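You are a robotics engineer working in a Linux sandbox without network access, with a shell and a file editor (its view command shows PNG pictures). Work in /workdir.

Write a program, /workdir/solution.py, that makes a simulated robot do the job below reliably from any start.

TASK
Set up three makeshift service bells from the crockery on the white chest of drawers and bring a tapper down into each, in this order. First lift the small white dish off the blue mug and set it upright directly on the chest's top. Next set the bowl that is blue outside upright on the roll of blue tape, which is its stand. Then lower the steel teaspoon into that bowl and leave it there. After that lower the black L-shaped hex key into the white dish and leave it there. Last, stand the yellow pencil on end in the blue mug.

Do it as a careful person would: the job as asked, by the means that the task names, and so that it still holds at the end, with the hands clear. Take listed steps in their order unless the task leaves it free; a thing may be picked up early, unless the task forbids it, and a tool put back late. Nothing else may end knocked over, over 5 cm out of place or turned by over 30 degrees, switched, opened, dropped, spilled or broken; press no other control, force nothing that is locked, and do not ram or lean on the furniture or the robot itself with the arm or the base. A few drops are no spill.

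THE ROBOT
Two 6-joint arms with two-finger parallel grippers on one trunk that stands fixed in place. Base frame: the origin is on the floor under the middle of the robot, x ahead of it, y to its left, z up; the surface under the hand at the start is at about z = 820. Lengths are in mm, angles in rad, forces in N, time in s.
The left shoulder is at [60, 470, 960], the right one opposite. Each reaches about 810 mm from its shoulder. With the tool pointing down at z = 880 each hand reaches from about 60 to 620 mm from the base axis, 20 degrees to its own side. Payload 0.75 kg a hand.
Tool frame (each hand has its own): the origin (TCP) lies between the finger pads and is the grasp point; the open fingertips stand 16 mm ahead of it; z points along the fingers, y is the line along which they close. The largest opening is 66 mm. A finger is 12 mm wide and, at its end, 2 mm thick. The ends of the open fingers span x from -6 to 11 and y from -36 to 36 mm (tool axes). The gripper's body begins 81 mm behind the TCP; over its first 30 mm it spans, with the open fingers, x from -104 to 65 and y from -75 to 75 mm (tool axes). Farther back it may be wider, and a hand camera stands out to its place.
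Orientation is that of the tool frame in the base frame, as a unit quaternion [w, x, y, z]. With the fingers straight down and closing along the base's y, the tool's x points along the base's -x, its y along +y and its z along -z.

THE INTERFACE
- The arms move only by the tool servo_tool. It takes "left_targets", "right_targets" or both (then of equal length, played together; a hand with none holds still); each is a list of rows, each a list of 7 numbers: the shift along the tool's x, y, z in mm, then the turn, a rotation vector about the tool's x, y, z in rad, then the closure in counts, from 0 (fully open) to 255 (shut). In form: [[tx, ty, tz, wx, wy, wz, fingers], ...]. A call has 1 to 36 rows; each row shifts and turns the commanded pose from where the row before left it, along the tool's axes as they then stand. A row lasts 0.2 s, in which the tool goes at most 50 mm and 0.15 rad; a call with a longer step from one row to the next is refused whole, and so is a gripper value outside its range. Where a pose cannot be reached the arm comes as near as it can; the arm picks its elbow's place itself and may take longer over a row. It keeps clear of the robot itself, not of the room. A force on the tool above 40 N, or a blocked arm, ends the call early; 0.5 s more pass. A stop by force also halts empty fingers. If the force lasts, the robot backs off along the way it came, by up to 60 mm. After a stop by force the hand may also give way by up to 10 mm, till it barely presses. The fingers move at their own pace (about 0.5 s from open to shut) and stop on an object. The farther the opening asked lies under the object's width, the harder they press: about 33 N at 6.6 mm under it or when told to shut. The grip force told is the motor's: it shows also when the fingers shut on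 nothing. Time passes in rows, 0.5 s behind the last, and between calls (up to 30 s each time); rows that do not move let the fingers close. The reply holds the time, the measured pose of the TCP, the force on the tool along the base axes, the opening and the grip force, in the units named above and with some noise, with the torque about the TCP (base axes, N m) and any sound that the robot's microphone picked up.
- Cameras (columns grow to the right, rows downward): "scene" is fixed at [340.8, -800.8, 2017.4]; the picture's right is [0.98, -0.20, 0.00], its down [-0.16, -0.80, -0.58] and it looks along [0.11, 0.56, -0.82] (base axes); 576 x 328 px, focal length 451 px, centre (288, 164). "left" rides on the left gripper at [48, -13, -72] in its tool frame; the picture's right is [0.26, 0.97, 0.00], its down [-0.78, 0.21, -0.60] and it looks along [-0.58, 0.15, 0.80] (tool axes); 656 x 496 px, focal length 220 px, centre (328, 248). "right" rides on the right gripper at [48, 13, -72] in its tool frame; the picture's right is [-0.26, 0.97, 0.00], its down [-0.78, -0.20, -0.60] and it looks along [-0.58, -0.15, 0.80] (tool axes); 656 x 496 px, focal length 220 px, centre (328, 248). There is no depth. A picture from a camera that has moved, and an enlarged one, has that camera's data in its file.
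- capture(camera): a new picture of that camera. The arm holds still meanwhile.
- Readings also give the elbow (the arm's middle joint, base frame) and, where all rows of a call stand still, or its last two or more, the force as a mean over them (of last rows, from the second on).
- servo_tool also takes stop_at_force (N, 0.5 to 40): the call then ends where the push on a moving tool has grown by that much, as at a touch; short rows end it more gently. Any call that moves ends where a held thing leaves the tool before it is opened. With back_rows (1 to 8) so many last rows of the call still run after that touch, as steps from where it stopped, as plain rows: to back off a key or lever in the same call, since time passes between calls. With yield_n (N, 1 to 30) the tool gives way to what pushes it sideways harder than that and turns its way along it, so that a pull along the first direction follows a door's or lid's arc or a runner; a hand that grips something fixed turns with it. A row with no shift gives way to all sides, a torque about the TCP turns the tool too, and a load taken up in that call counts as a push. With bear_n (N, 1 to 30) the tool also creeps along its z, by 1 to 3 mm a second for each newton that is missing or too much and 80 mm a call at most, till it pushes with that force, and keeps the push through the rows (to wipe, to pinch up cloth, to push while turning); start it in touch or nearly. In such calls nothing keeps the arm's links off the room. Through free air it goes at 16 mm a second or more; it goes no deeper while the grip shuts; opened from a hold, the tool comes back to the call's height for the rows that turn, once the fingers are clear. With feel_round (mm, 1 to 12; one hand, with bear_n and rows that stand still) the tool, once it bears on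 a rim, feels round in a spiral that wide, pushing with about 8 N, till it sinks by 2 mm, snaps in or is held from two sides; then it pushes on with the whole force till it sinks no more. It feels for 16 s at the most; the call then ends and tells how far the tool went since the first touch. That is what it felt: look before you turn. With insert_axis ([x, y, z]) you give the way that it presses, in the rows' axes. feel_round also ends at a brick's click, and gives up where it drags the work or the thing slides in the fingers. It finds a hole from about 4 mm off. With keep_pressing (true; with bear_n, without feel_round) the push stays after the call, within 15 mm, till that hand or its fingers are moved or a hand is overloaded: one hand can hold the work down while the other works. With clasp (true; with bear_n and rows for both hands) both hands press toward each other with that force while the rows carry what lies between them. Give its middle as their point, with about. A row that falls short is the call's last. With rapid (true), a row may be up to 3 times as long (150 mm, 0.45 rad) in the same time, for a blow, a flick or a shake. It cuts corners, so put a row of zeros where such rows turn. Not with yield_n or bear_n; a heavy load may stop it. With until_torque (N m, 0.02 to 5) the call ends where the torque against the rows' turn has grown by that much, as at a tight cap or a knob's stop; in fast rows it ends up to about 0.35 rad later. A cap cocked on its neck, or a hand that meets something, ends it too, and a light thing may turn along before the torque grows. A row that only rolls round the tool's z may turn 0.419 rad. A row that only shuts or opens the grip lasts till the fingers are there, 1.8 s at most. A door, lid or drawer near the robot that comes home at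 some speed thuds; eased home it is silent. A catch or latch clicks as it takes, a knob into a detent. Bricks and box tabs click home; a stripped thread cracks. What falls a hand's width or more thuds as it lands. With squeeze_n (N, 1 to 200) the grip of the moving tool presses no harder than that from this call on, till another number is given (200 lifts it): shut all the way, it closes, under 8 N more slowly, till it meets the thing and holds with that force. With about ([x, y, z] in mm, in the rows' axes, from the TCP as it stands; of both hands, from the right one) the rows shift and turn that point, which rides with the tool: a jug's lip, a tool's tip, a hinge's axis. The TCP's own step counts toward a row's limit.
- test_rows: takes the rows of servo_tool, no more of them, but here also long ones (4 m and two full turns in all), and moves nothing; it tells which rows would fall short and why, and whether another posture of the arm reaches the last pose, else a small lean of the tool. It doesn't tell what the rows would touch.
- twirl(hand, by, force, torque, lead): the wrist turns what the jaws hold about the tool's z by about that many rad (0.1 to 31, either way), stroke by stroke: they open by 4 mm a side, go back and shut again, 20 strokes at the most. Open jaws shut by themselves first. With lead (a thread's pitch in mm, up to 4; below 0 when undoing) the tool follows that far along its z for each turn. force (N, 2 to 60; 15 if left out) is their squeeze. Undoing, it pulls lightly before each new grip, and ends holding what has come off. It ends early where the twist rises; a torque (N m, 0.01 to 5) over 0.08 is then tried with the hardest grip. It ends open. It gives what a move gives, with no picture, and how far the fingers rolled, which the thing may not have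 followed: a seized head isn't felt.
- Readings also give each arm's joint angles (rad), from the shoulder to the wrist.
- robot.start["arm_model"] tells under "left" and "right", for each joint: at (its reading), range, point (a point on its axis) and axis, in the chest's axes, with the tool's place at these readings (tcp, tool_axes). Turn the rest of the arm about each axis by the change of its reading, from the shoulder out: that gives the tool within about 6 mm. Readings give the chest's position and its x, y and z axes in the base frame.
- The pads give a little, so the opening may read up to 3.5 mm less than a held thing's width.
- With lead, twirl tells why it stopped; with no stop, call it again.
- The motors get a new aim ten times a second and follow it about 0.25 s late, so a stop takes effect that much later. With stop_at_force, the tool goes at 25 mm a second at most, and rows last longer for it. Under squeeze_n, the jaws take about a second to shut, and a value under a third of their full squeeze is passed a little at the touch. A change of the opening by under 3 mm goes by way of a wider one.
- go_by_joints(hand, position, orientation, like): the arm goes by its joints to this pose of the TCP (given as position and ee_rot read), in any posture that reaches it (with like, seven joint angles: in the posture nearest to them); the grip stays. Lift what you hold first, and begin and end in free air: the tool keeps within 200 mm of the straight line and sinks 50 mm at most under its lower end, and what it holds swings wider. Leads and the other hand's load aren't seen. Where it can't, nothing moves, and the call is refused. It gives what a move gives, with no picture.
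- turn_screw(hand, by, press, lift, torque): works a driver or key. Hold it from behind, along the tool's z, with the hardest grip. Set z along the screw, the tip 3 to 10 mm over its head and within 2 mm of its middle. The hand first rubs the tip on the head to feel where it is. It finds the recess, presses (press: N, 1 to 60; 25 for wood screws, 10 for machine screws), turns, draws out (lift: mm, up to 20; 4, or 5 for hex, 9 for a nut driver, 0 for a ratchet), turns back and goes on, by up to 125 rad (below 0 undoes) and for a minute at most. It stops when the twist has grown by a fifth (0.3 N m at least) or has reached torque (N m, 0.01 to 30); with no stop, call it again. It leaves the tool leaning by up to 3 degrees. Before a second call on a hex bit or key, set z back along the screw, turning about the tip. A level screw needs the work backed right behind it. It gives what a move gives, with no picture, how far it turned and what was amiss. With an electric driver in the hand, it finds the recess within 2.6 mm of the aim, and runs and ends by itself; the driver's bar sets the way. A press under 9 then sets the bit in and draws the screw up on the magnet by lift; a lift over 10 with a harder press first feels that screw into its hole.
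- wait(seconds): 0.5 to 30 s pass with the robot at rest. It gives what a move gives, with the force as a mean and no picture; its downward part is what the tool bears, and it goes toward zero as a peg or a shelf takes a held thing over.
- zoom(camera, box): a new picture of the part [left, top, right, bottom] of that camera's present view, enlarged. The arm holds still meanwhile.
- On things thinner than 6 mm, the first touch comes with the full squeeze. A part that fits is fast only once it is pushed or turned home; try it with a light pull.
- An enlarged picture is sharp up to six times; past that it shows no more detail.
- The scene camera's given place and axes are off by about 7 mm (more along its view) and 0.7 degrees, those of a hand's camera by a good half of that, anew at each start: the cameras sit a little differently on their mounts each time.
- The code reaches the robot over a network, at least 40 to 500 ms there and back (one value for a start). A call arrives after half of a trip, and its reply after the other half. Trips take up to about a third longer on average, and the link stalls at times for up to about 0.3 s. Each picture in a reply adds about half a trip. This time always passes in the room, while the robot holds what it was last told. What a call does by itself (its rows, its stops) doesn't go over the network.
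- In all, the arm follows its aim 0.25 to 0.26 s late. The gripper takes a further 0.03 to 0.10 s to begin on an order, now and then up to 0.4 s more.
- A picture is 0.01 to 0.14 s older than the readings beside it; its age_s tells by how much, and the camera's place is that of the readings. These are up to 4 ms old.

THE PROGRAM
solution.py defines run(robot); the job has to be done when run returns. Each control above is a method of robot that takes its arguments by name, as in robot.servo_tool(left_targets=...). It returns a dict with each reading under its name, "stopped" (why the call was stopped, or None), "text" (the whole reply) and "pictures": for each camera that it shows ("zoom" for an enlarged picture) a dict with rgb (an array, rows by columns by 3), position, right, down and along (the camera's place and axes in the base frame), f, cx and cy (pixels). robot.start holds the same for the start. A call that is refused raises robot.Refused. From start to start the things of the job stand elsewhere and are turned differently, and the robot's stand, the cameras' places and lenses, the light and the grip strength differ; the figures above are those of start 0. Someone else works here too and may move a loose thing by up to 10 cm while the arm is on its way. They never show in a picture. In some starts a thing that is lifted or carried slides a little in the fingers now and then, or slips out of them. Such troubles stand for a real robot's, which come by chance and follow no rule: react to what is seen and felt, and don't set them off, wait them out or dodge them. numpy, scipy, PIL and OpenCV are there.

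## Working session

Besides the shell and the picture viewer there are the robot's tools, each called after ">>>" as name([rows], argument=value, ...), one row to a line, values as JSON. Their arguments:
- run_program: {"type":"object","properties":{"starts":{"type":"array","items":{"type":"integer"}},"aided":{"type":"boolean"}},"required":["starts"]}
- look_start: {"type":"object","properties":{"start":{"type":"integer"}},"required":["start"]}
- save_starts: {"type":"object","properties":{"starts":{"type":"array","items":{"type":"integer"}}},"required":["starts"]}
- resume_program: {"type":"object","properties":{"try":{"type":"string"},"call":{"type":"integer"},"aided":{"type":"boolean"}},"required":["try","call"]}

Start 0 reads:
clock: 0.0
left_position: [311.1, 169.9, 1125.1]
left_ee_rot: [-0.003, 0.0, 1.0, 0.004]
left_ft_force: [0.0, -0.4, 0.3]
left_ft_torque: [-0.01, -0.04, -0.01]
left_finger_gap: 65.7
left_grip_force: 0.1
left_joint angles: [0.874, 0.148, 0.0, 1.162, -0.002, 1.841, 0.874]
left_elbow: [124.1, 392.0, 1250.1]
right_position: [274.9, -92.5, 1124.5]
right_ee_rot: [-0.003, -0.001, 1.0, -0.005]
right_ft_force: [-0.2, 0.6, 0.1]
right_ft_torque: [-0.04, 0.01, -0.01]
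right_finger_gap: 66.2
right_grip_force: 0.1
right_joint angles: [1.052, 0.333, 0.0, 0.897, 0.002, 1.925, 1.051]
right_elbow: [135.5, -337.6, 1225.9]
chest position: [-0.0, 0.0, 960.1]
chest axes: [[1.0, 0.0, 0.0], [0.0, 1.0, 0.0], [0.0, 0.0, 1.0]]
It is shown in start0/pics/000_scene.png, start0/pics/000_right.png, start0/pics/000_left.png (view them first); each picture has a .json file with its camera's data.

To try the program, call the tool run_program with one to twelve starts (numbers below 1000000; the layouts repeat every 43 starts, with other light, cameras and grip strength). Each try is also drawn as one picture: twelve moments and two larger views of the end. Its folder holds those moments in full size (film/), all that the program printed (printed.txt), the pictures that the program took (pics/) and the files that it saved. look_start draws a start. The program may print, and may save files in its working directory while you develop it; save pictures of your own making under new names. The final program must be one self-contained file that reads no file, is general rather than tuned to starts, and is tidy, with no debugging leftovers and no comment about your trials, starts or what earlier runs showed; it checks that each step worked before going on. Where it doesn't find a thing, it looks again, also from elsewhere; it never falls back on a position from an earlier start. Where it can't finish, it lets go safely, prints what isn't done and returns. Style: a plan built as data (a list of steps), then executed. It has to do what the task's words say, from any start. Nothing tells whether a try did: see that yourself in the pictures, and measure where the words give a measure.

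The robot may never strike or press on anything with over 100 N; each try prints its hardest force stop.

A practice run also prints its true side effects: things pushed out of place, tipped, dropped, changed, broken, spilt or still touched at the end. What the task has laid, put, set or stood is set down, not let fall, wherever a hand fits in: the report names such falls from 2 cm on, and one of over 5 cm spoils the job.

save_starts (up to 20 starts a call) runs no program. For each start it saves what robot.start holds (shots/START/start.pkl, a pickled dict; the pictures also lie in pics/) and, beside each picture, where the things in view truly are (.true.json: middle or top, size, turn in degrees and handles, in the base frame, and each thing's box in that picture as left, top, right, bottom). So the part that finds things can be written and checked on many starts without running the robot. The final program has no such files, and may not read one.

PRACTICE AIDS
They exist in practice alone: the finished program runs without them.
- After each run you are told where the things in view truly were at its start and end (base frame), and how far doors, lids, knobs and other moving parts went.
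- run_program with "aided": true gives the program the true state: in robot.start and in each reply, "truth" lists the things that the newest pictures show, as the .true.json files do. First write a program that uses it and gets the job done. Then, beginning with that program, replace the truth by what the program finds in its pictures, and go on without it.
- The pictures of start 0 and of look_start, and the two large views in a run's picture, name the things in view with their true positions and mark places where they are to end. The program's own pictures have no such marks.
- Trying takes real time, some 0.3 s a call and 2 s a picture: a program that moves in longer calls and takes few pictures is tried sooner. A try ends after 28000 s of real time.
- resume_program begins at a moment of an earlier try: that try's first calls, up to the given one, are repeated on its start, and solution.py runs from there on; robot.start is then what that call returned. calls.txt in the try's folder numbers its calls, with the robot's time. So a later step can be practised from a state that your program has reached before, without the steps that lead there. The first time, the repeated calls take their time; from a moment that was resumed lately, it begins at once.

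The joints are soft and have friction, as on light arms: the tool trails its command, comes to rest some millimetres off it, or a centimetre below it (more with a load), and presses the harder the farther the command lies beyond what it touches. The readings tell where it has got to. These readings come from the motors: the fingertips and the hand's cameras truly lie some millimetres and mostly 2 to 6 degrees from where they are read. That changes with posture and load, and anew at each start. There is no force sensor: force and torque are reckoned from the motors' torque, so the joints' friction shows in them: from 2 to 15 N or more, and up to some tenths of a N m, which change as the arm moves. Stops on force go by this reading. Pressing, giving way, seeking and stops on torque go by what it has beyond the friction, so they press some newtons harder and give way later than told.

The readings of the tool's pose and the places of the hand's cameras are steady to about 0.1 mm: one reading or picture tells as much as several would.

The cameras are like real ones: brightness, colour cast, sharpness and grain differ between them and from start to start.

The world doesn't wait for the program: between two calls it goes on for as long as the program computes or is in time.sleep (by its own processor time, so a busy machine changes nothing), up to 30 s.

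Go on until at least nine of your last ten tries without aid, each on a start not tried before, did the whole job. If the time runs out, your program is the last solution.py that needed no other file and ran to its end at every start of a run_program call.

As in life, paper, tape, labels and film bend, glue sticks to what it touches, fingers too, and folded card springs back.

```bash
cd /workdir; ls -laR . | head -60; nproc; free -g; python3 -c "import numpy, scipy, cv2, PIL; print(numpy.__version__, scipy.__version__, cv2.__version__, PIL.__version__)"; python3 --version; pip list 2>/dev/null
```

```text
.:
total 16
drwxr-xr-x  4 agent agent 4096 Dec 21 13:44 .
drwxr-xr-x 22 root  root  4096 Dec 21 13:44 ..
drwxr-xr-x  2 agent agent 4096 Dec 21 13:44 pics
drwxr-xr-x  3 agent agent 4096 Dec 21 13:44 start0

./pics:
total 8
drwxr-xr-x 2 agent agent 4096 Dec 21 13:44 .
drwxr-xr-x 4 agent agent 4096 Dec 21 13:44 ..

./start0:
total 12
drwxr-xr-x 3 agent agent 4096 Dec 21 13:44 .
drwxr-xr-x 4 agent agent 4096 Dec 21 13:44 ..
drwxr-xr-x 2 agent agent 4096 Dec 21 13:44 pics

./start0/pics:
total 1000
drwxr-xr-x 2 agent agent   4096 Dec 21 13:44 .
drwxr-xr-x 3 agent agent   4096 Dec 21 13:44 ..
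-rw-r--r-- 1 agent agent    195 Jan  1  1970 000_left.json
-rw-r--r-- 1 agent agent 385418 Jan  1  1970 000_left.png
-rw-r--r-- 1 agent agent    195 Jan  1  1970 000_right.json
-rw-r--r-- 1 agent agent 370664 Jan  1  1970 000_right.png
-rw-r--r-- 1 agent agent    196 Jan  1  1970 000_scene.json
-rw-r--r-- 1 agent agent 241129 Jan  1  1970 000_scene.png
2
               total        used        free      shared  buff/cache   available
Mem:               3           0           3           0           0           3
Swap:              0           0           0
2.3.5 1.16.1 4.12.0 12.3.0
Python 3.13.15
```

View /workdir/start0/pics/000_scene.png

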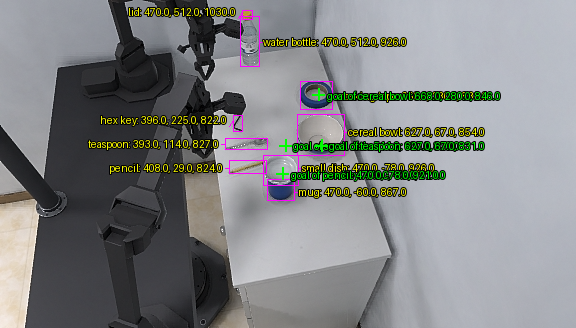

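View /workdir/start0/pics/000_right.png

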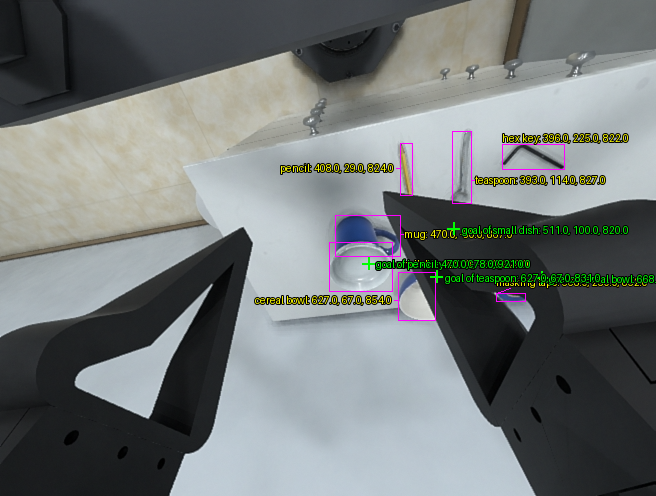

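View /workdir/start0/pics/000_left.png

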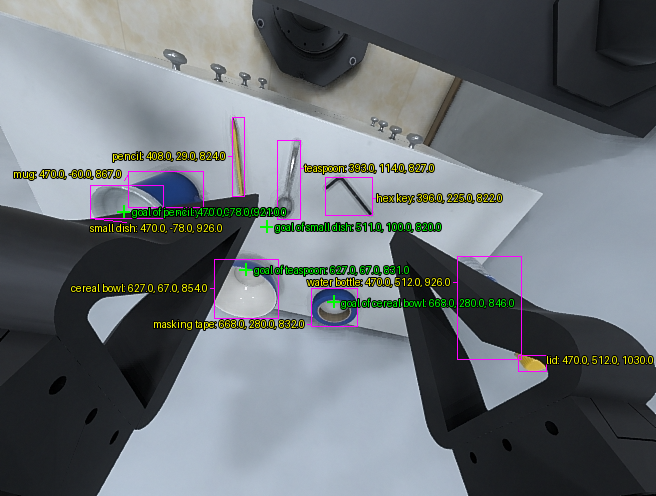

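>>> save_starts(starts=[0,1,2,3,4,5,6,7,8,9,10,11,12,13,14,15,16,17,18,19])

```text
shots/0: start.pkl, pics/000_scene.true.json, pics/000_right.true.json, pics/000_left.true.json
shots/1: start.pkl, pics/000_scene.true.json, pics/000_right.true.json, pics/000_left.true.json
shots/2: start.pkl, pics/000_scene.true.json, pics/000_right.true.json, pics/000_left.true.json
shots/3: start.pkl, pics/000_scene.true.json, pics/000_right.true.json, pics/000_left.true.json
shots/4: start.pkl, pics/000_scene.true.json, pics/000_right.true.json, pics/000_left.true.json
shots/5: start.pkl, pics/000_scene.true.json, pics/000_right.true.json, pics/000_left.true.json
shots/6: start.pkl, pics/000_scene.true.json, pics/000_right.true.json, pics/000_left.true.json
shots/7: start.pkl, pics/000_scene.true.json, pics/000_right.true.json, pics/000_left.true.json
shots/8: start.pkl, pics/000_scene.true.json, pics/000_right.true.json, pics/000_left.true.json
shots/9: start.pkl, pics/000_scene.true.json, pics/000_right.true.json, pics/000_left.true.json
shots/10: start.pkl, pics/000_scene.true.json, pics/000_right.true.json, pics/000_left.true.json
shots/11: start.pkl, pics/000_scene.true.json, pics/000_right.true.json, pics/000_left.true.json
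shots/12: start.pkl, pics/000_scene.true.json, pics/000_right.true.json, pics/000_left.true.json
shots/13: start.pkl, pics/000_scene.true.json, pics/000_right.true.json, pics/000_left.true.json
shots/14: start.pkl, pics/000_scene.true.json, pics/000_right.true.json, pics/000_left.true.json
shots/15: start.pkl, pics/000_scene.true.json, pics/000_right.true.json, pics/000_left.true.json
shots/16: start.pkl, pics/000_scene.true.json, pics/000_right.true.json, pics/000_left.true.json
shots/17: start.pkl, pics/000_scene.true.json, pics/000_right.true.json, pics/000_left.true.json
shots/18: start.pkl, pics/000_scene.true.json, pics/000_right.true.json, pics/000_left.true.json
shots/19: start.pkl, pics/000_scene.true.json, pics/000_right.true.json, pics/000_left.true.json
```

```bash
cd /workdir; cat start0/pics/*.json; echo; ls -R shots | head -40; cat shots/0/pics/*scene*.true.json
```

```text
{"position": [262.9, 157.2, 1197.6], "right": [-0.2564, 0.9666, 0.0091], "down": [0.7783, 0.2008, 0.595], "along": [0.5733, 0.1596, -0.8037], "f": 219.5, "cx": 328.0, "cy": 248.0, "age_s": 0.039}{"position": [227.5, -78.9, 1197.3], "right": [0.2544, 0.967, -0.013], "down": [0.7799, -0.1972, 0.594], "along": [0.5718, -0.1613, -0.8044], "f": 219.5, "cx": 328.0, "cy": 248.0, "age_s": 0.033}{"position": [340.8, -800.8, 2017.4], "right": [0.9806, -0.1961, 0.0], "down": [-0.1603, -0.8016, -0.5759], "along": [0.113, 0.5647, -0.8175], "f": 450.6, "cx": 288.0, "cy": 164.0, "age_s": 0.037}
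shots:
0
1
10
11
12
13
14
15
16
17
18
19
2
3
4
5
6
7
8
9

shots/0:
pics
start.pkl

shots/0/pics:
000_left.json
000_left.png
000_left.true.json
000_right.json
000_right.png
000_right.true.json
000_scene.json
000_scene.png
000_scene.true.json

shots/1:
pics
start.pkl
{"time_s": 0.0, "things": [{"name": "small dish", "centre": [470.0, -78.0, 926.0], "size": [100.0, 98.0, 23.0], "yaw": 90.0, "tilt": 0, "foot_top_z": [914.0, 937.0], "box": [263, 155, 298, 185]}, {"name": "white chest top", "top": [511.0, 100.0, 820.0], "size": [888.0, 438.0], "yaw": -90.0}, {"name": "cereal bowl", "centre": [627.0, 67.0, 854.0], "size": [150.0, 148.0, 68.0], "yaw": -57.0, "tilt": 0, "foot_top_z": [820.0, 888.0], "box": [297, 114, 344, 155]}, {"name": "masking tape", "centre": [668.0, 280.0, 832.0], "size": [112.0, 112.0, 25.0], "yaw": 43.0, "tilt": 0, "foot_top_z": [820.0, 845.0], "box": [300, 81, 332, 109]}, {"name": "teaspoon", "centre": [393.0, 114.0, 827.0], "size": [140.0, 29.0, 14.0], "yaw": 0.0, "tilt": 0, "foot_top_z": [820.0, 834.0], "handles": [[374.0, 114.0, 827.0]], "box": [225, 138, 267, 149]}, {"name": "hex key", "centre": [396.0, 225.0, 822.0], "size": [95.0, 36.0, 5.0], "yaw": -124.0, "tilt": 0, "foot_top_z": [820.0, 825.0], "handles": [[389.0, 241.0, 822.0]], "box": [233, 115, 242, 131]}, {"name": "pencil", "centre": [408.0, 29.0, 824.0], "size": [172.0, 8.0, 8.0], "yaw": -170.0, "tilt": 0, "foot_top_z": [820.0, 828.0], "box": [229, 160, 266, 173]}, {"name": "mug", "centre": [470.0, -60.0, 867.0], "size": [116.0, 78.0, 95.0], "yaw": 90.0, "tilt": 0, "foot_top_z": [820.0, 915.0], "handles": [[470.0, -6.0, 875.0]], "box": [267, 179, 294, 200]}, {"name": "lid", "centre": [470.0, 512.0, 1030.0], "size": [32.0, 32.0, 13.0], "yaw": -110.0, "tilt": 0, "foot_top_z": [1023.0, 1036.0],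 "box": [242, 10, 252, 19]}, {"name": "water bottle", "centre": [470.0, 512.0, 926.0], "size": [64.0, 64.0, 213.0], "yaw": -110.0, "tilt": 0, "foot_top_z": [820.0, 1033.0], "box": [240, 16, 259, 66]}]}
```

>>> save_starts(starts=[20,21,22,23,24,25,26,27,28,29,30,31])

```text
shots/20: start.pkl, pics/000_scene.true.json, pics/000_right.true.json, pics/000_left.true.json
shots/21: start.pkl, pics/000_scene.true.json, pics/000_right.true.json, pics/000_left.true.json
shots/22: start.pkl, pics/000_scene.true.json, pics/000_right.true.json, pics/000_left.true.json
shots/23: start.pkl, pics/000_scene.true.json, pics/000_right.true.json, pics/000_left.true.json
shots/24: start.pkl, pics/000_scene.true.json, pics/000_right.true.json, pics/000_left.true.json
shots/25: start.pkl, pics/000_scene.true.json, pics/000_right.true.json, pics/000_left.true.json
shots/26: start.pkl, pics/000_scene.true.json, pics/000_right.true.json, pics/000_left.true.json
shots/27: start.pkl, pics/000_scene.true.json, pics/000_right.true.json, pics/000_left.true.json
shots/28: start.pkl, pics/000_scene.true.json, pics/000_right.true.json, pics/000_left.true.json
shots/29: start.pkl, pics/000_scene.true.json, pics/000_right.true.json, pics/000_left.true.json
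shots/30: start.pkl, pics/000_scene.true.json, pics/000_right.true.json, pics/000_left.true.json
shots/31: start.pkl, pics/000_scene.true.json, pics/000_right.true.json, pics/000_left.true.json
```

```bash
cd /workdir; cat > /tmp/a.py <<'E'
import pickle, json, numpy as np
s=pickle.load(open('shots/0/start.pkl','rb'))
for k,v in s.items():
    if k=='pictures':
        for c,p in v.items(): print(c,{a:(b if a!='rgb' else b.shape) for a,b in p.items()})
    else: print(k,repr(v))
for i in range(20):
    t={}
    for c in ['scene','left','right']:
        for x in json.load(open(f'shots/{i}/pics/000_{c}.true.json'))['things']: t[x['name']]=x
    s=pickle.load(open(f'shots/{i}/start.pkl','rb'))
    print(i, s['left_position'], s['right_position'], s['pictures']['scene']['position'])
    for n,x in t.items(): print('   ',n,x.get('centre',x.get('top')),x['size'],x['yaw'],x.get('tilt'),x.get('handles',''))
E
python3 /tmp/a.py
```

```text
stopped None
text 'clock: 0.0\nleft_position: [311.1, 169.9, 1125.1]\nleft_ee_rot: [-0.003, 0.0, 1.0, 0.004]\nleft_ft_force: [0.0, -0.4, 0.3]\nleft_ft_torque: [-0.01, -0.04, -0.01]\nleft_finger_gap: 65.7\nleft_grip_force: 0.1\nleft_joint angles: [0.874, 0.148, 0.0, 1.162, -0.002, 1.841, 0.874]\nleft_elbow: [124.1, 392.0, 1250.1]\nright_position: [274.9, -92.5, 1124.5]\nright_ee_rot: [-0.003, -0.001, 1.0, -0.005]\nright_ft_force: [-0.2, 0.6, 0.1]\nright_ft_torque: [-0.04, 0.01, -0.01]\nright_finger_gap: 66.2\nright_grip_force: 0.1\nright_joint angles: [1.052, 0.333, 0.0, 0.897, 0.002, 1.925, 1.051]\nright_elbow: [135.5, -337.6, 1225.9]\nchest position: [-0.0, 0.0, 960.1]\nchest axes: [[1.0, 0.0, 0.0], [0.0, 1.0, 0.0], [0.0, 0.0, 1.0]]'
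clock 0.0
left_position [311.1, 169.9, 1125.1]
left_ee_rot [-0.003, 0.0, 1.0, 0.004]
left_ft_force [0.0, -0.4, 0.3]
left_ft_torque [-0.01, -0.04, -0.01]
left_finger_gap 65.7
left_grip_force 0.1
left_joint angles [0.874, 0.148, 0.0, 1.162, -0.002, 1.841, 0.874]
left_elbow [124.1, 392.0, 1250.1]
right_position [274.9, -92.5, 1124.5]
right_ee_rot [-0.003, -0.001, 1.0, -0.005]
right_ft_force [-0.2, 0.6, 0.1]
right_ft_torque [-0.04, 0.01, -0.01]
right_finger_gap 66.2
right_grip_force 0.1
right_joint angles [1.052, 0.333, 0.0, 0.897, 0.002, 1.925, 1.051]
right_elbow [135.5, -337.6, 1225.9]
chest position [-0.0, 0.0, 960.1]
chest axes [[1.0, 0.0, 0.0], [0.0, 1.0, 0.0], [0.0, 0.0, 1.0]]
scene {'position': array([ 340.8, -800.8, 2017.4]), 'right': array([ 0.9806, -0.1961,  0.    ]), 'down': array([-0.1603, -0.8016, -0.5759]), 'along': array([ 0.113 ,  0.5647, -0.8175]), 'f': 450.6, 'cx': 288.0, 'cy': 164.0, 'age_s': 0.037, 'rgb': (328, 576, 3)}
right {'position': array([ 227.5,  -78.9, 1197.3]), 'right': array([ 0.2544,  0.967 , -0.013 ]), 'down': array([ 0.7799, -0.1972,  0.594 ]), 'along': array([ 0.5718, -0.1613, -0.8044]), 'f': 219.5, 'cx': 328.0, 'cy': 248.0, 'age_s': 0.033, 'rgb': (496, 656, 3)}
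left {'position': array([ 262.9,  157.2, 1197.6]), 'right': array([-0.2564,  0.9666,  0.0091]), 'down': array([0.7783, 0.2008, 0.595 ]), 'along': array([ 0.5733,  0.1596, -0.8037]), 'f': 219.5, 'cx': 328.0, 'cy': 248.0, 'age_s': 0.039, 'rgb': (496, 656, 3)}
arm_model {'left': {'at': [0.87476, 0.14853, 0.0, 1.16239, -0.00157, 1.84062, 0.87389], 'range': [[-3.05433, 3.05433], [-1.81514, 1.22173], [0.0, 0.0], [0.03491, 3.10669], [-3.05433, 3.05433], [-1.8326, 2.19911], [-3.05433, 3.05433]], 'point': [[60.0, 470.0, -48.0], [60.0, 470.0, 0.0], [60.0, 470.0, 0.0], [126.2, 390.7, 287.9], [250.1, 242.4, 339.3], [312.1, 168.2, 365.0], [311.6, 169.1, 260.2]], 'axis': [[0.0, 0.0, -1.0], [0.7674, 0.6411, 0.0], [0.0, 0.0, 0.0], [0.7674, 0.6411, 0.0], [-0.6196, 0.7417, -0.257], [0.7672, 0.6414, 0.0015], [0.0053, -0.0086, 0.9999]], 'slides': [False, False, False, False, False, False, False], 'tcp': [311.1, 170.0, 165.2], 'tool_axes': [[-1.0, -0.0002, 0.0045], [-0.0002, 1.0, 0.0086], [-0.0045, 0.0086, -1.0]]}, 'right': {'at': [1.05296, 0.33283, 0.0, 0.8971, 0.00087, 1.9251, 1.05069], 'range': [[-3.05433, 3.05433], [-1.81514, 1.22173], [0.0, 0.0], [0.03491, 3.10669], [-3.05433, 3.05433], [-1.8326, 2.19911], [-3.05433, 3.05433]], 'point': [[60.0, -470.0, -48.1], [60.0, -470.0, 0.0], [60.0, -470.0, 0.0], [136.4, -335.9, 264.1], [229.7, -172.2, 330.9], [276.3, -90.3, 364.4], [275.6, -91.5, 259.6]], 'axis': [[0.0, 0.0, 1.0], [-0.8689, 0.495, 0.0], [0.0, 0.0, 0.0], [-0.8689, 0.495, 0.0], [0.4665, 0.8189, 0.3343], [-0.869, 0.4948, 0.0008], [-0.0074, -0.0113, -0.9999]], 'slides': [False, False, False, False, False, False, False], 'tcp': [274.9, -92.5, 164.6], 'tool_axes': [[-1.0, -0.0018, 0.0066], [-0.0019, 0.9999, -0.0113], [-0.0066, -0.0113, -0.9999]]}}
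0 [311.1, 169.9, 1125.1] [274.9, -92.5, 1124.5] [ 340.8 -800.8 2017.4]
    small dish [470.0, -78.0, 926.0] [100.0, 98.0, 23.0] 90.0 0 
    white chest top [511.0, 100.0, 820.0] [888.0, 438.0] -90.0 None 
    cereal bowl [627.0, 67.0, 854.0] [150.0, 148.0, 68.0] -57.0 0 
    masking tape [668.0, 280.0, 832.0] [112.0, 112.0, 25.0] 43.0 0 
    teaspoon [393.0, 114.0, 827.0] [140.0, 29.0, 14.0] 0.0 0 [[374.0, 114.0, 827.0]]
    hex key [396.0, 225.0, 822.0] [95.0, 36.0, 5.0] -124.0 0 [[389.0, 241.0, 822.0]]
    pencil [408.0, 29.0, 824.0] [172.0, 8.0, 8.0] -170.0 0 
    mug [470.0, -60.0, 867.0] [116.0, 78.0, 95.0] 90.0 0 [[470.0, -6.0, 875.0]]
    lid [470.0, 512.0, 1030.0] [32.0, 32.0, 13.0] -110.0 0 
    water bottle [470.0, 512.0, 926.0] [64.0, 64.0, 213.0] -110.0 0 
1 [268.0, 111.4, 1125.2] [306.5, -178.1, 1125.7] [ 467.1 -722.1 1571.2]
    small dish [528.0, -140.0, 926.0] [100.0, 98.0, 23.0] 90.0 0 
    white chest top [511.0, 100.0, 820.0] [888.0, 438.0] -90.0 None 
    cereal bowl [661.0, -92.0, 854.0] [150.0, 148.0, 68.0] 177.0 0 
    masking tape [573.0, 277.0, 832.0] [112.0, 112.0, 25.0] 88.0 0 
    teaspoon [343.0, 93.0, 827.0] [140.0, 29.0, 14.0] 100.0 0 [[347.0, 74.0, 827.0]]
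    hex key [400.0, 283.0, 822.0] [95.0, 36.0, 5.0] -150.0 0 [[401.0, 301.0, 822.0]]
    pencil [297.0, -105.0, 824.0] [172.0, 8.0, 8.0] 97.0 0 
    mug [528.0, -122.0, 867.0] [116.0, 78.0, 95.0] 90.0 0 [[528.0, -68.0, 875.0]]
    lid [528.0, 450.0, 1030.0] [32.0, 32.0, 13.0] -110.0 0 
2 [271.3, 103.5, 1124.8] [264.8, -117.8, 1125.1] [ 463.9 -600.3 1624.9]
    small dish [470.0, -180.0, 926.0] [100.0, 98.0, 23.0] 90.0 0 
    white chest top [511.0, 200.0, 820.0] [888.0, 438.0] -90.0 None 
    cereal bowl [640.0, -123.0, 854.0] [150.0, 148.0, 68.0] -162.0 0 
    masking tape [549.0, 95.0, 832.0] [112.0, 112.0, 25.0] 39.0 0 
    teaspoon [354.0, 32.0, 827.0] [140.0, 29.0, 14.0] -174.0 0 [[373.0, 34.0, 827.0]]
    hex key [353.0, 119.0, 822.0] [95.0, 36.0, 5.0] 9.0 0 [[346.0, 103.0, 822.0]]
    pencil [352.0, -33.0, 824.0] [172.0, 8.0, 8.0] 12.0 0 
    mug [470.0, -162.0, 867.0] [116.0, 78.0, 95.0] 90.0 0 [[470.0, -108.0, 875.0]]
    lid [470.0, 410.0, 1030.0] [32.0, 32.0, 13.0] -110.0 0 
    water bottle [470.0, 410.0, 926.0] [64.0, 64.0, 213.0] -110.0 0 
3 [303.4, 182.8, 1125.6] [266.1, -641.4, 1119.3] [ 376.2 -796.1 1834.8]
    small dish [556.0, -140.0, 926.0] [100.0, 98.0, 23.0] 90.0 0 
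    white chest top [511.0, 100.0, 820.0] [888.0, 438.0] -90.0 None 
    cereal bowl [585.0, 27.0, 854.0] [150.0, 148.0, 68.0] 177.0 0 
    masking tape [645.0, 302.0, 832.0] [112.0, 112.0, 25.0] 32.0 0 
    teaspoon [479.0, 191.0, 827.0] [140.0, 29.0, 14.0] 26.0 0 [[462.0, 183.0, 827.0]]
    hex key [319.0, 190.0, 822.0] [95.0, 36.0, 5.0] -138.0 0 [[316.0, 208.0, 822.0]]
    pencil [452.0, 12.0, 824.0] [172.0, 8.0, 8.0] -66.0 0 
    mug [556.0, -122.0, 867.0] [116.0, 78.0, 95.0] 90.0 0 [[556.0, -68.0, 875.0]]
    lid [556.0, 450.0, 1030.0] [32.0, 32.0, 13.0] -110.0 0 
    water bottle [556.0, 450.0, 926.0] [64.0, 64.0, 213.0] -110.0 0 
4 [287.0, 44.6, 1123.9] [293.3, -199.1, 1125.5] [ 624.3 -961.6 1847.1]
    small dish [470.0, -228.0, 926.0] [100.0, 98.0, 23.0] 90.0 0 
    white chest top [511.0, 100.0, 820.0] [888.0, 438.0] -90.0 None 
    cereal bowl [625.0, -103.0, 854.0] [150.0, 148.0, 68.0] -81.0 0 
    masking tape [471.0, 175.0, 832.0] [112.0, 112.0, 25.0] -15.0 0 
    teaspoon [468.0, -37.0, 827.0] [140.0, 29.0, 14.0] 82.0 0 [[465.0, -56.0, 827.0]]
    hex key [319.0, 114.0, 822.0] [95.0, 36.0, 5.0] -131.0 0 [[314.0, 131.0, 822.0]]
    pencil [345.0, -155.0, 824.0] [172.0, 8.0, 8.0] -43.0 0 
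    mug [470.0, -210.0, 867.0] [116.0, 78.0, 95.0] 90.0 0 [[470.0, -156.0, 875.0]]
    lid [470.0, 362.0, 1030.0] [32.0, 32.0, 13.0] -110.0 0 
    water bottle [470.0, 362.0, 926.0] [64.0, 64.0, 213.0] -110.0 0 
5 [283.4, 63.6, 1123.9] [306.1, -178.6, 1125.8] [ 605.1 -569.2 1649.7]
    small dish [470.0, -211.0, 926.0] [100.0, 98.0, 23.0] 90.0 0 
    white chest top [511.0, 200.0, 820.0] [888.0, 438.0] -90.0 None 
    cereal bowl [641.0, -129.0, 854.0] [150.0, 148.0, 68.0] -155.0 0 
    masking tape [562.0, 96.0, 832.0] [112.0, 112.0, 25.0] 48.0 0 
    teaspoon [398.0, -44.0, 827.0] [140.0, 29.0, 14.0] -96.0 0 [[400.0, -25.0, 827.0]]
    hex key [340.0, 93.0, 822.0] [95.0, 36.0, 5.0] -68.0 0 [[322.0, 96.0, 822.0]]
    pencil [328.0, -176.0, 824.0] [172.0, 8.0, 8.0] 85.0 0 
    mug [470.0, -193.0, 867.0] [116.0, 78.0, 95.0] 90.0 0 [[470.0, -139.0, 875.0]]
    lid [470.0, 379.0, 1030.0] [32.0, 32.0, 13.0] -110.0 0 
    water bottle [470.0, 379.0, 926.0] [64.0, 64.0, 213.0] -110.0 0 
6 [280.7, 76.6, 1124.5] [284.6, -211.2, 1126.1] [ 609.4 -757.4 1523.6]
    small dish [470.0, -252.0, 926.0] [100.0, 98.0, 23.0] 90.0 0 
    white chest top [511.0, 100.0, 820.0] [888.0, 438.0] -90.0 None 
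    cereal bowl [641.0, -123.0, 854.0] [150.0, 148.0, 68.0] -15.0 0 
    masking tape [492.0, 92.0, 832.0] [112.0, 112.0, 25.0] -80.0 0 
    teaspoon [345.0, -31.0, 827.0] [140.0, 29.0, 14.0] 169.0 0 [[364.0, -35.0, 827.0]]
    hex key [328.0, 186.0, 822.0] [95.0, 36.0, 5.0] -57.0 0 [[310.0, 186.0, 822.0]]
    pencil [344.0, -219.0, 824.0] [172.0, 8.0, 8.0] -42.0 0 
    mug [470.0, -234.0, 867.0] [116.0, 78.0, 95.0] 90.0 0 [[470.0, -180.0, 875.0]]
    lid [470.0, 338.0, 1030.0] [32.0, 32.0, 13.0] -110.0 0 
    water bottle [470.0, 338.0, 926.0] [64.0, 64.0, 213.0] -110.0 0 
7 [284.9, 210.0, 1126.1] [368.1, -667.8, 1109.4] [  157.7 -1004.2  2119.2]
    small dish [590.0, -40.0, 926.0] [100.0, 98.0, 23.0] 90.0 0 
    white chest top [511.0, 200.0, 820.0] [888.0, 438.0] -90.0 None 
    cereal bowl [650.0, 110.0, 854.0] [150.0, 148.0, 68.0] 90.0 0 
    masking tape [631.0, 390.0, 832.0] [112.0, 112.0, 25.0] -126.0 0 
    teaspoon [361.0, 185.0, 827.0] [140.0, 29.0, 14.0] -163.0 0 [[380.0, 191.0, 827.0]]
    hex key [360.0, 297.0, 822.0] [95.0, 36.0, 5.0] -67.0 0 [[342.0, 300.0, 822.0]]
    pencil [504.0, -32.0, 824.0] [172.0, 8.0, 8.0] 87.0 0 
    mug [590.0, -22.0, 867.0] [116.0, 78.0, 95.0] 90.0 0 [[590.0, 32.0, 875.0]]
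8 [300.5, 469.7, 1157.8] [300.1, -291.2, 1161.9] [ 439.8 -554.7 1789. ]
    small dish [520.0, -317.0, 926.0] [100.0, 98.0, 23.0] 90.0 0 
    white chest top [561.0, 100.0, 820.0] [888.0, 438.0] -90.0 None 
    cereal bowl [655.0, -173.0, 854.0] [150.0, 148.0, 68.0] 173.0 0 
    masking tape [541.0, 102.0, 832.0] [112.0, 112.0, 25.0] -29.0 0 
    teaspoon [397.0, -83.0, 827.0] [140.0, 29.0, 14.0] 12.0 0 [[378.0, -87.0, 827.0]]
    hex key [425.0, -21.0, 822.0] [95.0, 36.0, 5.0] 4.0 0 [[417.0, -37.0, 822.0]]
    pencil [401.0, -272.0, 824.0] [172.0, 8.0, 8.0] -61.0 0 
    mug [520.0, -299.0, 867.0] [116.0, 78.0, 95.0] 90.0 0 [[520.0, -245.0, 875.0]]
    lid [520.0, 273.0, 1030.0] [32.0, 32.0, 13.0] -110.0 0 
    water bottle [520.0, 273.0, 926.0] [64.0, 64.0, 213.0] -110.0 0 
9 [272.2, 101.6, 1124.7] [262.7, -123.3, 1124.9] [ 365.2 -597.9 1680.3]
    small dish [470.0, -154.0, 926.0] [100.0, 98.0, 23.0] 90.0 0 
    white chest top [511.0, 150.0, 820.0] [888.0, 438.0] -90.0 None 
    cereal bowl [631.0, -59.0, 854.0] [150.0, 148.0, 68.0] 147.0 0 
    masking tape [582.0, 196.0, 832.0] [112.0, 112.0, 25.0] 96.0 0 
    teaspoon [301.0, 140.0, 827.0] [140.0, 29.0, 14.0] 89.0 0 [[301.0, 121.0, 827.0]]
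    hex key [454.0, 144.0, 822.0] [95.0, 36.0, 5.0] -73.0 0 [[437.0, 149.0, 822.0]]
    pencil [384.0, -132.0, 824.0] [172.0, 8.0, 8.0] 81.0 0 
    mug [470.0, -136.0, 867.0] [116.0, 78.0, 95.0] 90.0 0 [[470.0, -82.0, 875.0]]
    lid [470.0, 436.0, 1030.0] [32.0, 32.0, 13.0] -110.0 0 
    water bottle [470.0, 436.0, 926.0] [64.0, 64.0, 213.0] -110.0 0 
10 [295.0, 196.7, 1151.3] [373.8, -659.0, 1112.6] [  20.6 -835.  1693.7]
    small dish [564.0, -40.0, 926.0] [100.0, 98.0, 23.0] 90.0 0 
    white chest top [511.0, 200.0, 820.0] [888.0, 438.0] -90.0 None 
    cereal bowl [624.0, 110.0, 854.0] [150.0, 148.0, 68.0] 90.0 0 
    masking tape [670.0, 377.0, 832.0] [112.0, 112.0, 25.0] -178.0 0 
    teaspoon [366.0, 266.0, 827.0] [140.0, 29.0, 14.0] -82.0 0 [[363.0, 285.0, 827.0]]
    hex key [563.0, 280.0, 822.0] [95.0, 36.0, 5.0] 75.0 0 [[575.0, 267.0, 822.0]]
    pencil [396.0, 100.0, 824.0] [172.0, 8.0, 8.0] -25.0 0 
    mug [564.0, -22.0, 867.0] [116.0, 78.0, 95.0] 90.0 0 [[564.0, 32.0, 875.0]]
11 [299.8, 189.7, 1153.9] [273.1, -632.7, 1117.8] [  70.5 -558.7 1924.1]
    small dish [544.0, -90.0, 926.0] [100.0, 98.0, 23.0] 90.0 0 
    white chest top [511.0, 150.0, 820.0] [888.0, 438.0] -90.0 None 
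    cereal bowl [604.0, 60.0, 854.0] [150.0, 148.0, 68.0] 90.0 0 
    masking tape [627.0, 236.0, 832.0] [112.0, 112.0, 25.0] 19.0 0 
    teaspoon [355.0, 137.0, 827.0] [140.0, 29.0, 14.0] -81.0 0 [[352.0, 156.0, 827.0]]
    hex key [461.0, 249.0, 822.0] [95.0, 36.0, 5.0] 152.0 0 [[476.0, 258.0, 822.0]]
    pencil [444.0, 38.0, 824.0] [172.0, 8.0, 8.0] -91.0 0 
    mug [544.0, -72.0, 867.0] [116.0, 78.0, 95.0] 90.0 0 [[544.0, -18.0, 875.0]]
    lid [544.0, 500.0, 1030.0] [32.0, 32.0, 13.0] -110.0 0 
12 [268.6, 110.1, 1125.2] [268.7, -108.9, 1145.1] [ 305.1 -608.  1591.4]
    small dish [470.0, -207.0, 926.0] [100.0, 98.0, 23.0] 90.0 0 
    white chest top [511.0, 200.0, 820.0] [888.0, 438.0] -90.0 None 
    cereal bowl [645.0, -74.0, 854.0] [150.0, 148.0, 68.0] 172.0 0 
    masking tape [524.0, 223.0, 832.0] [112.0, 112.0, 25.0] -108.0 0 
    teaspoon [312.0, 117.0, 827.0] [140.0, 29.0, 14.0] -105.0 0 [[317.0, 136.0, 827.0]]
    hex key [389.0, 219.0, 822.0] [95.0, 36.0, 5.0] 76.0 0 [[401.0, 206.0, 822.0]]
    pencil [352.0, -177.0, 824.0] [172.0, 8.0, 8.0] -113.0 0 
    mug [470.0, -189.0, 867.0] [116.0, 78.0, 95.0] 90.0 0 [[470.0, -135.0, 875.0]]
    lid [470.0, 383.0, 1030.0] [32.0, 32.0, 13.0] -110.0 0 
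    water bottle [470.0, 383.0, 926.0] [64.0, 64.0, 213.0] -110.0 0 
13 [397.1, 469.6, 1121.8] [288.2, -206.8, 1126.6] [ 382.1 -698.6 1621.7]
    small dish [520.0, -295.0, 926.0] [100.0, 98.0, 23.0] 90.0 0 
    white chest top [561.0, 100.0, 820.0] [888.0, 438.0] -90.0 None 
    cereal bowl [580.0, -145.0, 854.0] [150.0, 148.0, 68.0] 90.0 0 
    masking tape [622.0, 45.0, 832.0] [112.0, 112.0, 25.0] 116.0 0 
    teaspoon [360.0, -111.0, 827.0] [140.0, 29.0, 14.0] 98.0 0 [[363.0, -130.0, 827.0]]
    hex key [454.0, 99.0, 822.0] [95.0, 36.0, 5.0] 6.0 0 [[446.0, 83.0, 822.0]]
    pencil [413.0, -165.0, 824.0] [172.0, 8.0, 8.0] -93.0 0 
    mug [520.0, -277.0, 867.0] [116.0, 78.0, 95.0] 90.0 0 [[520.0, -223.0, 875.0]]
    lid [520.0, 295.0, 1030.0] [32.0, 32.0, 13.0] -110.0 0 
    water bottle [520.0, 295.0, 926.0] [64.0, 64.0, 213.0] -110.0 0 
14 [284.1, 61.0, 1123.9] [213.1, -691.0, 1119.1] [  569.  -1215.8  1969.7]
    small dish [520.0, -280.0, 926.0] [100.0, 98.0, 23.0] 90.0 0 
    white chest top [561.0, 100.0, 820.0] [888.0, 438.0] -90.0 None 
    cereal bowl [624.0, -82.0, 854.0] [150.0, 148.0, 68.0] 176.0 0 
    masking tape [582.0, 138.0, 832.0] [112.0, 112.0, 25.0] 68.0 0 
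    teaspoon [402.0, -79.0, 827.0] [140.0, 29.0, 14.0] -144.0 0 [[418.0, -68.0, 827.0]]
    hex key [442.0, 41.0, 822.0] [95.0, 36.0, 5.0] 114.0 0 [[460.0, 38.0, 822.0]]
    pencil [436.0, -234.0, 824.0] [172.0, 8.0, 8.0] 109.0 0 
    mug [520.0, -262.0, 867.0] [116.0, 78.0, 95.0] 90.0 0 [[520.0, -208.0, 875.0]]
    lid [520.0, 310.0, 1030.0] [32.0, 32.0, 13.0] -110.0 0 
    water bottle [520.0, 310.0, 926.0] [64.0, 64.0, 213.0] -110.0 0 
15 [262.5, 123.4, 1124.7] [305.1, -180.9, 1125.0] [ 456.  -856.1 1801.8]
    small dish [520.0, -164.0, 926.0] [100.0, 98.0, 23.0] 90.0 0 
    white chest top [561.0, 250.0, 820.0] [888.0, 438.0] -90.0 None 
    cereal bowl [580.0, -14.0, 854.0] [150.0, 148.0, 68.0] 90.0 0 
    masking tape [672.0, 150.0, 832.0] [112.0, 112.0, 25.0] -106.0 0 
    teaspoon [354.0, 8.0, 827.0] [140.0, 29.0, 14.0] -97.0 0 [[356.0, 27.0, 827.0]]
    hex key [435.0, 105.0, 822.0] [95.0, 36.0, 5.0] 48.0 0 [[440.0, 88.0, 822.0]]
    pencil [440.0, -69.0, 824.0] [172.0, 8.0, 8.0] -97.0 0 
    mug [520.0, -146.0, 867.0] [116.0, 78.0, 95.0] 90.0 0 [[520.0, -92.0, 875.0]]
    lid [520.0, 426.0, 1030.0] [32.0, 32.0, 13.0] -110.0 0 
    water bottle [520.0, 426.0, 926.0] [64.0, 64.0, 213.0] -110.0 0 
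16 [275.3, 92.2, 1124.5] [255.3, -137.0, 1155.2] [ 175.9 -644.3 1550.3]
    small dish [470.0, -181.0, 926.0] [100.0, 98.0, 23.0] 90.0 0 
    white chest top [511.0, 150.0, 820.0] [888.0, 438.0] -90.0 None 
    cereal bowl [631.0, -65.0, 854.0] [150.0, 148.0, 68.0] -40.0 0 
    masking tape [558.0, 137.0, 832.0] [112.0, 112.0, 25.0] 72.0 0 
    teaspoon [340.0, 8.0, 827.0] [140.0, 29.0, 14.0] -150.0 0 [[357.0, 18.0, 827.0]]
    hex key [399.0, 156.0, 822.0] [95.0, 36.0, 5.0] -95.0 0 [[385.0, 167.0, 822.0]]
    pencil [333.0, -125.0, 824.0] [172.0, 8.0, 8.0] 41.0 0 
    mug [470.0, -163.0, 867.0] [116.0, 78.0, 95.0] 90.0 0 [[470.0, -109.0, 875.0]]
    lid [470.0, 409.0, 1030.0] [32.0, 32.0, 13.0] -110.0 0 
    water bottle [470.0, 409.0, 926.0] [64.0, 64.0, 213.0] -110.0 0 
17 [396.7, 470.5, 1120.6] [281.6, -215.1, 1125.9] [  590.4 -1209.3  2193.1]
    small dish [470.0, -320.0, 926.0] [100.0, 98.0, 23.0] 90.0 0 
    white chest top [511.0, 100.0, 820.0] [888.0, 438.0] -90.0 None 
    cereal bowl [530.0, -170.0, 854.0] [150.0, 148.0, 68.0] 90.0 0 
    masking tape [535.0, 131.0, 832.0] [112.0, 112.0, 25.0] -10.0 0 
    teaspoon [362.0, -125.0, 827.0] [140.0, 29.0, 14.0] -21.0 0 [[344.0, -118.0, 827.0]]
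    hex key [359.0, 108.0, 822.0] [95.0, 36.0, 5.0] 138.0 0 [[376.0, 113.0, 822.0]]
    pencil [319.0, -273.0, 824.0] [172.0, 8.0, 8.0] 66.0 0 
    mug [470.0, -302.0, 867.0] [116.0, 78.0, 95.0] 90.0 0 [[470.0, -248.0, 875.0]]
    lid [470.0, 270.0, 1030.0] [32.0, 32.0, 13.0] -110.0 0 
    water bottle [470.0, 270.0, 926.0] [64.0, 64.0, 213.0] -110.0 0 
18 [275.6, 91.7, 1124.1] [290.0, -203.2, 1125.8] [ 306.  -685.5 1605. ]
    small dish [520.0, -191.0, 926.0] [100.0, 98.0, 23.0] 90.0 0 
    white chest top [561.0, 100.0, 820.0] [888.0, 438.0] -90.0 None 
    cereal bowl [682.0, -122.0, 854.0] [150.0, 148.0, 68.0] -13.0 0 
    masking tape [538.0, 174.0, 832.0] [112.0, 112.0, 25.0] 11.0 0 
    teaspoon [384.0, 5.0, 827.0] [140.0, 29.0, 14.0] -139.0 0 [[399.0, 18.0, 827.0]]
    hex key [401.0, 123.0, 822.0] [95.0, 36.0, 5.0] 142.0 0 [[418.0, 129.0, 822.0]]
    pencil [400.0, -151.0, 824.0] [172.0, 8.0, 8.0] 86.0 0 
    mug [520.0, -173.0, 867.0] [116.0, 78.0, 95.0] 90.0 0 [[520.0, -119.0, 875.0]]
    lid [520.0, 399.0, 1030.0] [32.0, 32.0, 13.0] -110.0 0 
    water bottle [520.0, 399.0, 926.0] [64.0, 64.0, 213.0] -110.0 0 
19 [397.1, 469.5, 1120.9] [287.6, -207.0, 1125.8] [ 449.5 -779.4 1503.3]
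    small dish [470.0, -274.0, 926.0] [100.0, 98.0, 23.0] 90.0 0 
    white chest top [511.0, 100.0, 820.0] [888.0, 438.0] -90.0 None 
    cereal bowl [661.0, -151.0, 854.0] [150.0, 148.0, 68.0] 157.0 0 
    masking tape [412.0, 113.0, 832.0] [112.0, 112.0, 25.0] 112.0 0 
    teaspoon [360.0, -161.0, 827.0] [140.0, 29.0, 14.0] -177.0 0 [[379.0, -160.0, 827.0]]
    hex key [382.0, 1.0, 822.0] [95.0, 36.0, 5.0] -11.0 0 [[370.0, -12.0, 822.0]]
    pencil [353.0, -265.0, 824.0] [172.0, 8.0, 8.0] 134.0 0 
    mug [470.0, -256.0, 867.0] [116.0, 78.0, 95.0] 90.0 0 [[470.0, -202.0, 875.0]]
    lid [470.0, 316.0, 1030.0] [32.0, 32.0, 13.0] -110.0 0 
    water bottle [470.0, 316.0, 926.0] [64.0, 64.0, 213.0] -110.0 0 
```

```bash
cd /workdir; mkdir -p dev out; cat > /tmp/a.py <<'E'
import pickle, json, numpy as np, cv2
ims=[]
for i in range(12):
    s=pickle.load(open(f'shots/{i}/start.pkl','rb'))
    im=s['pictures']['scene']['rgb'][:,:,::-1].copy()
    print(i,im.shape,s['pictures']['scene']['f'],s['pictures']['left']['f'],s['pictures']['left']['rgb'].shape)
    im=cv2.resize(im,(576,328)); cv2.putText(im,str(i),(5,20),0,0.7,(0,0,255),2); ims.append(im)
cv2.imwrite('out/m.png',np.vstack([np.hstack(ims[r*3:r*3+3]) for r in range(4)]))
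E
python3 /tmp/a.py
```

```text
0 (328, 576, 3) 450.6 219.5 (496, 656, 3)
1 (328, 576, 3) 450.6 219.5 (496, 656, 3)
2 (328, 576, 3) 429.9 219.5 (496, 656, 3)
3 (328, 576, 3) 450.6 219.5 (496, 656, 3)
4 (328, 576, 3) 450.6 219.5 (496, 656, 3)
5 (328, 576, 3) 373.1 219.5 (496, 656, 3)
6 (328, 576, 3) 381.0 219.5 (496, 656, 3)
7 (328, 576, 3) 450.6 219.5 (496, 656, 3)
8 (328, 576, 3) 316.8 219.5 (496, 656, 3)
9 (328, 576, 3) 450.6 219.5 (496, 656, 3)
10 (328, 576, 3) 417.5 219.5 (496, 656, 3)
11 (328, 576, 3) 450.6 219.5 (496, 656, 3)
```

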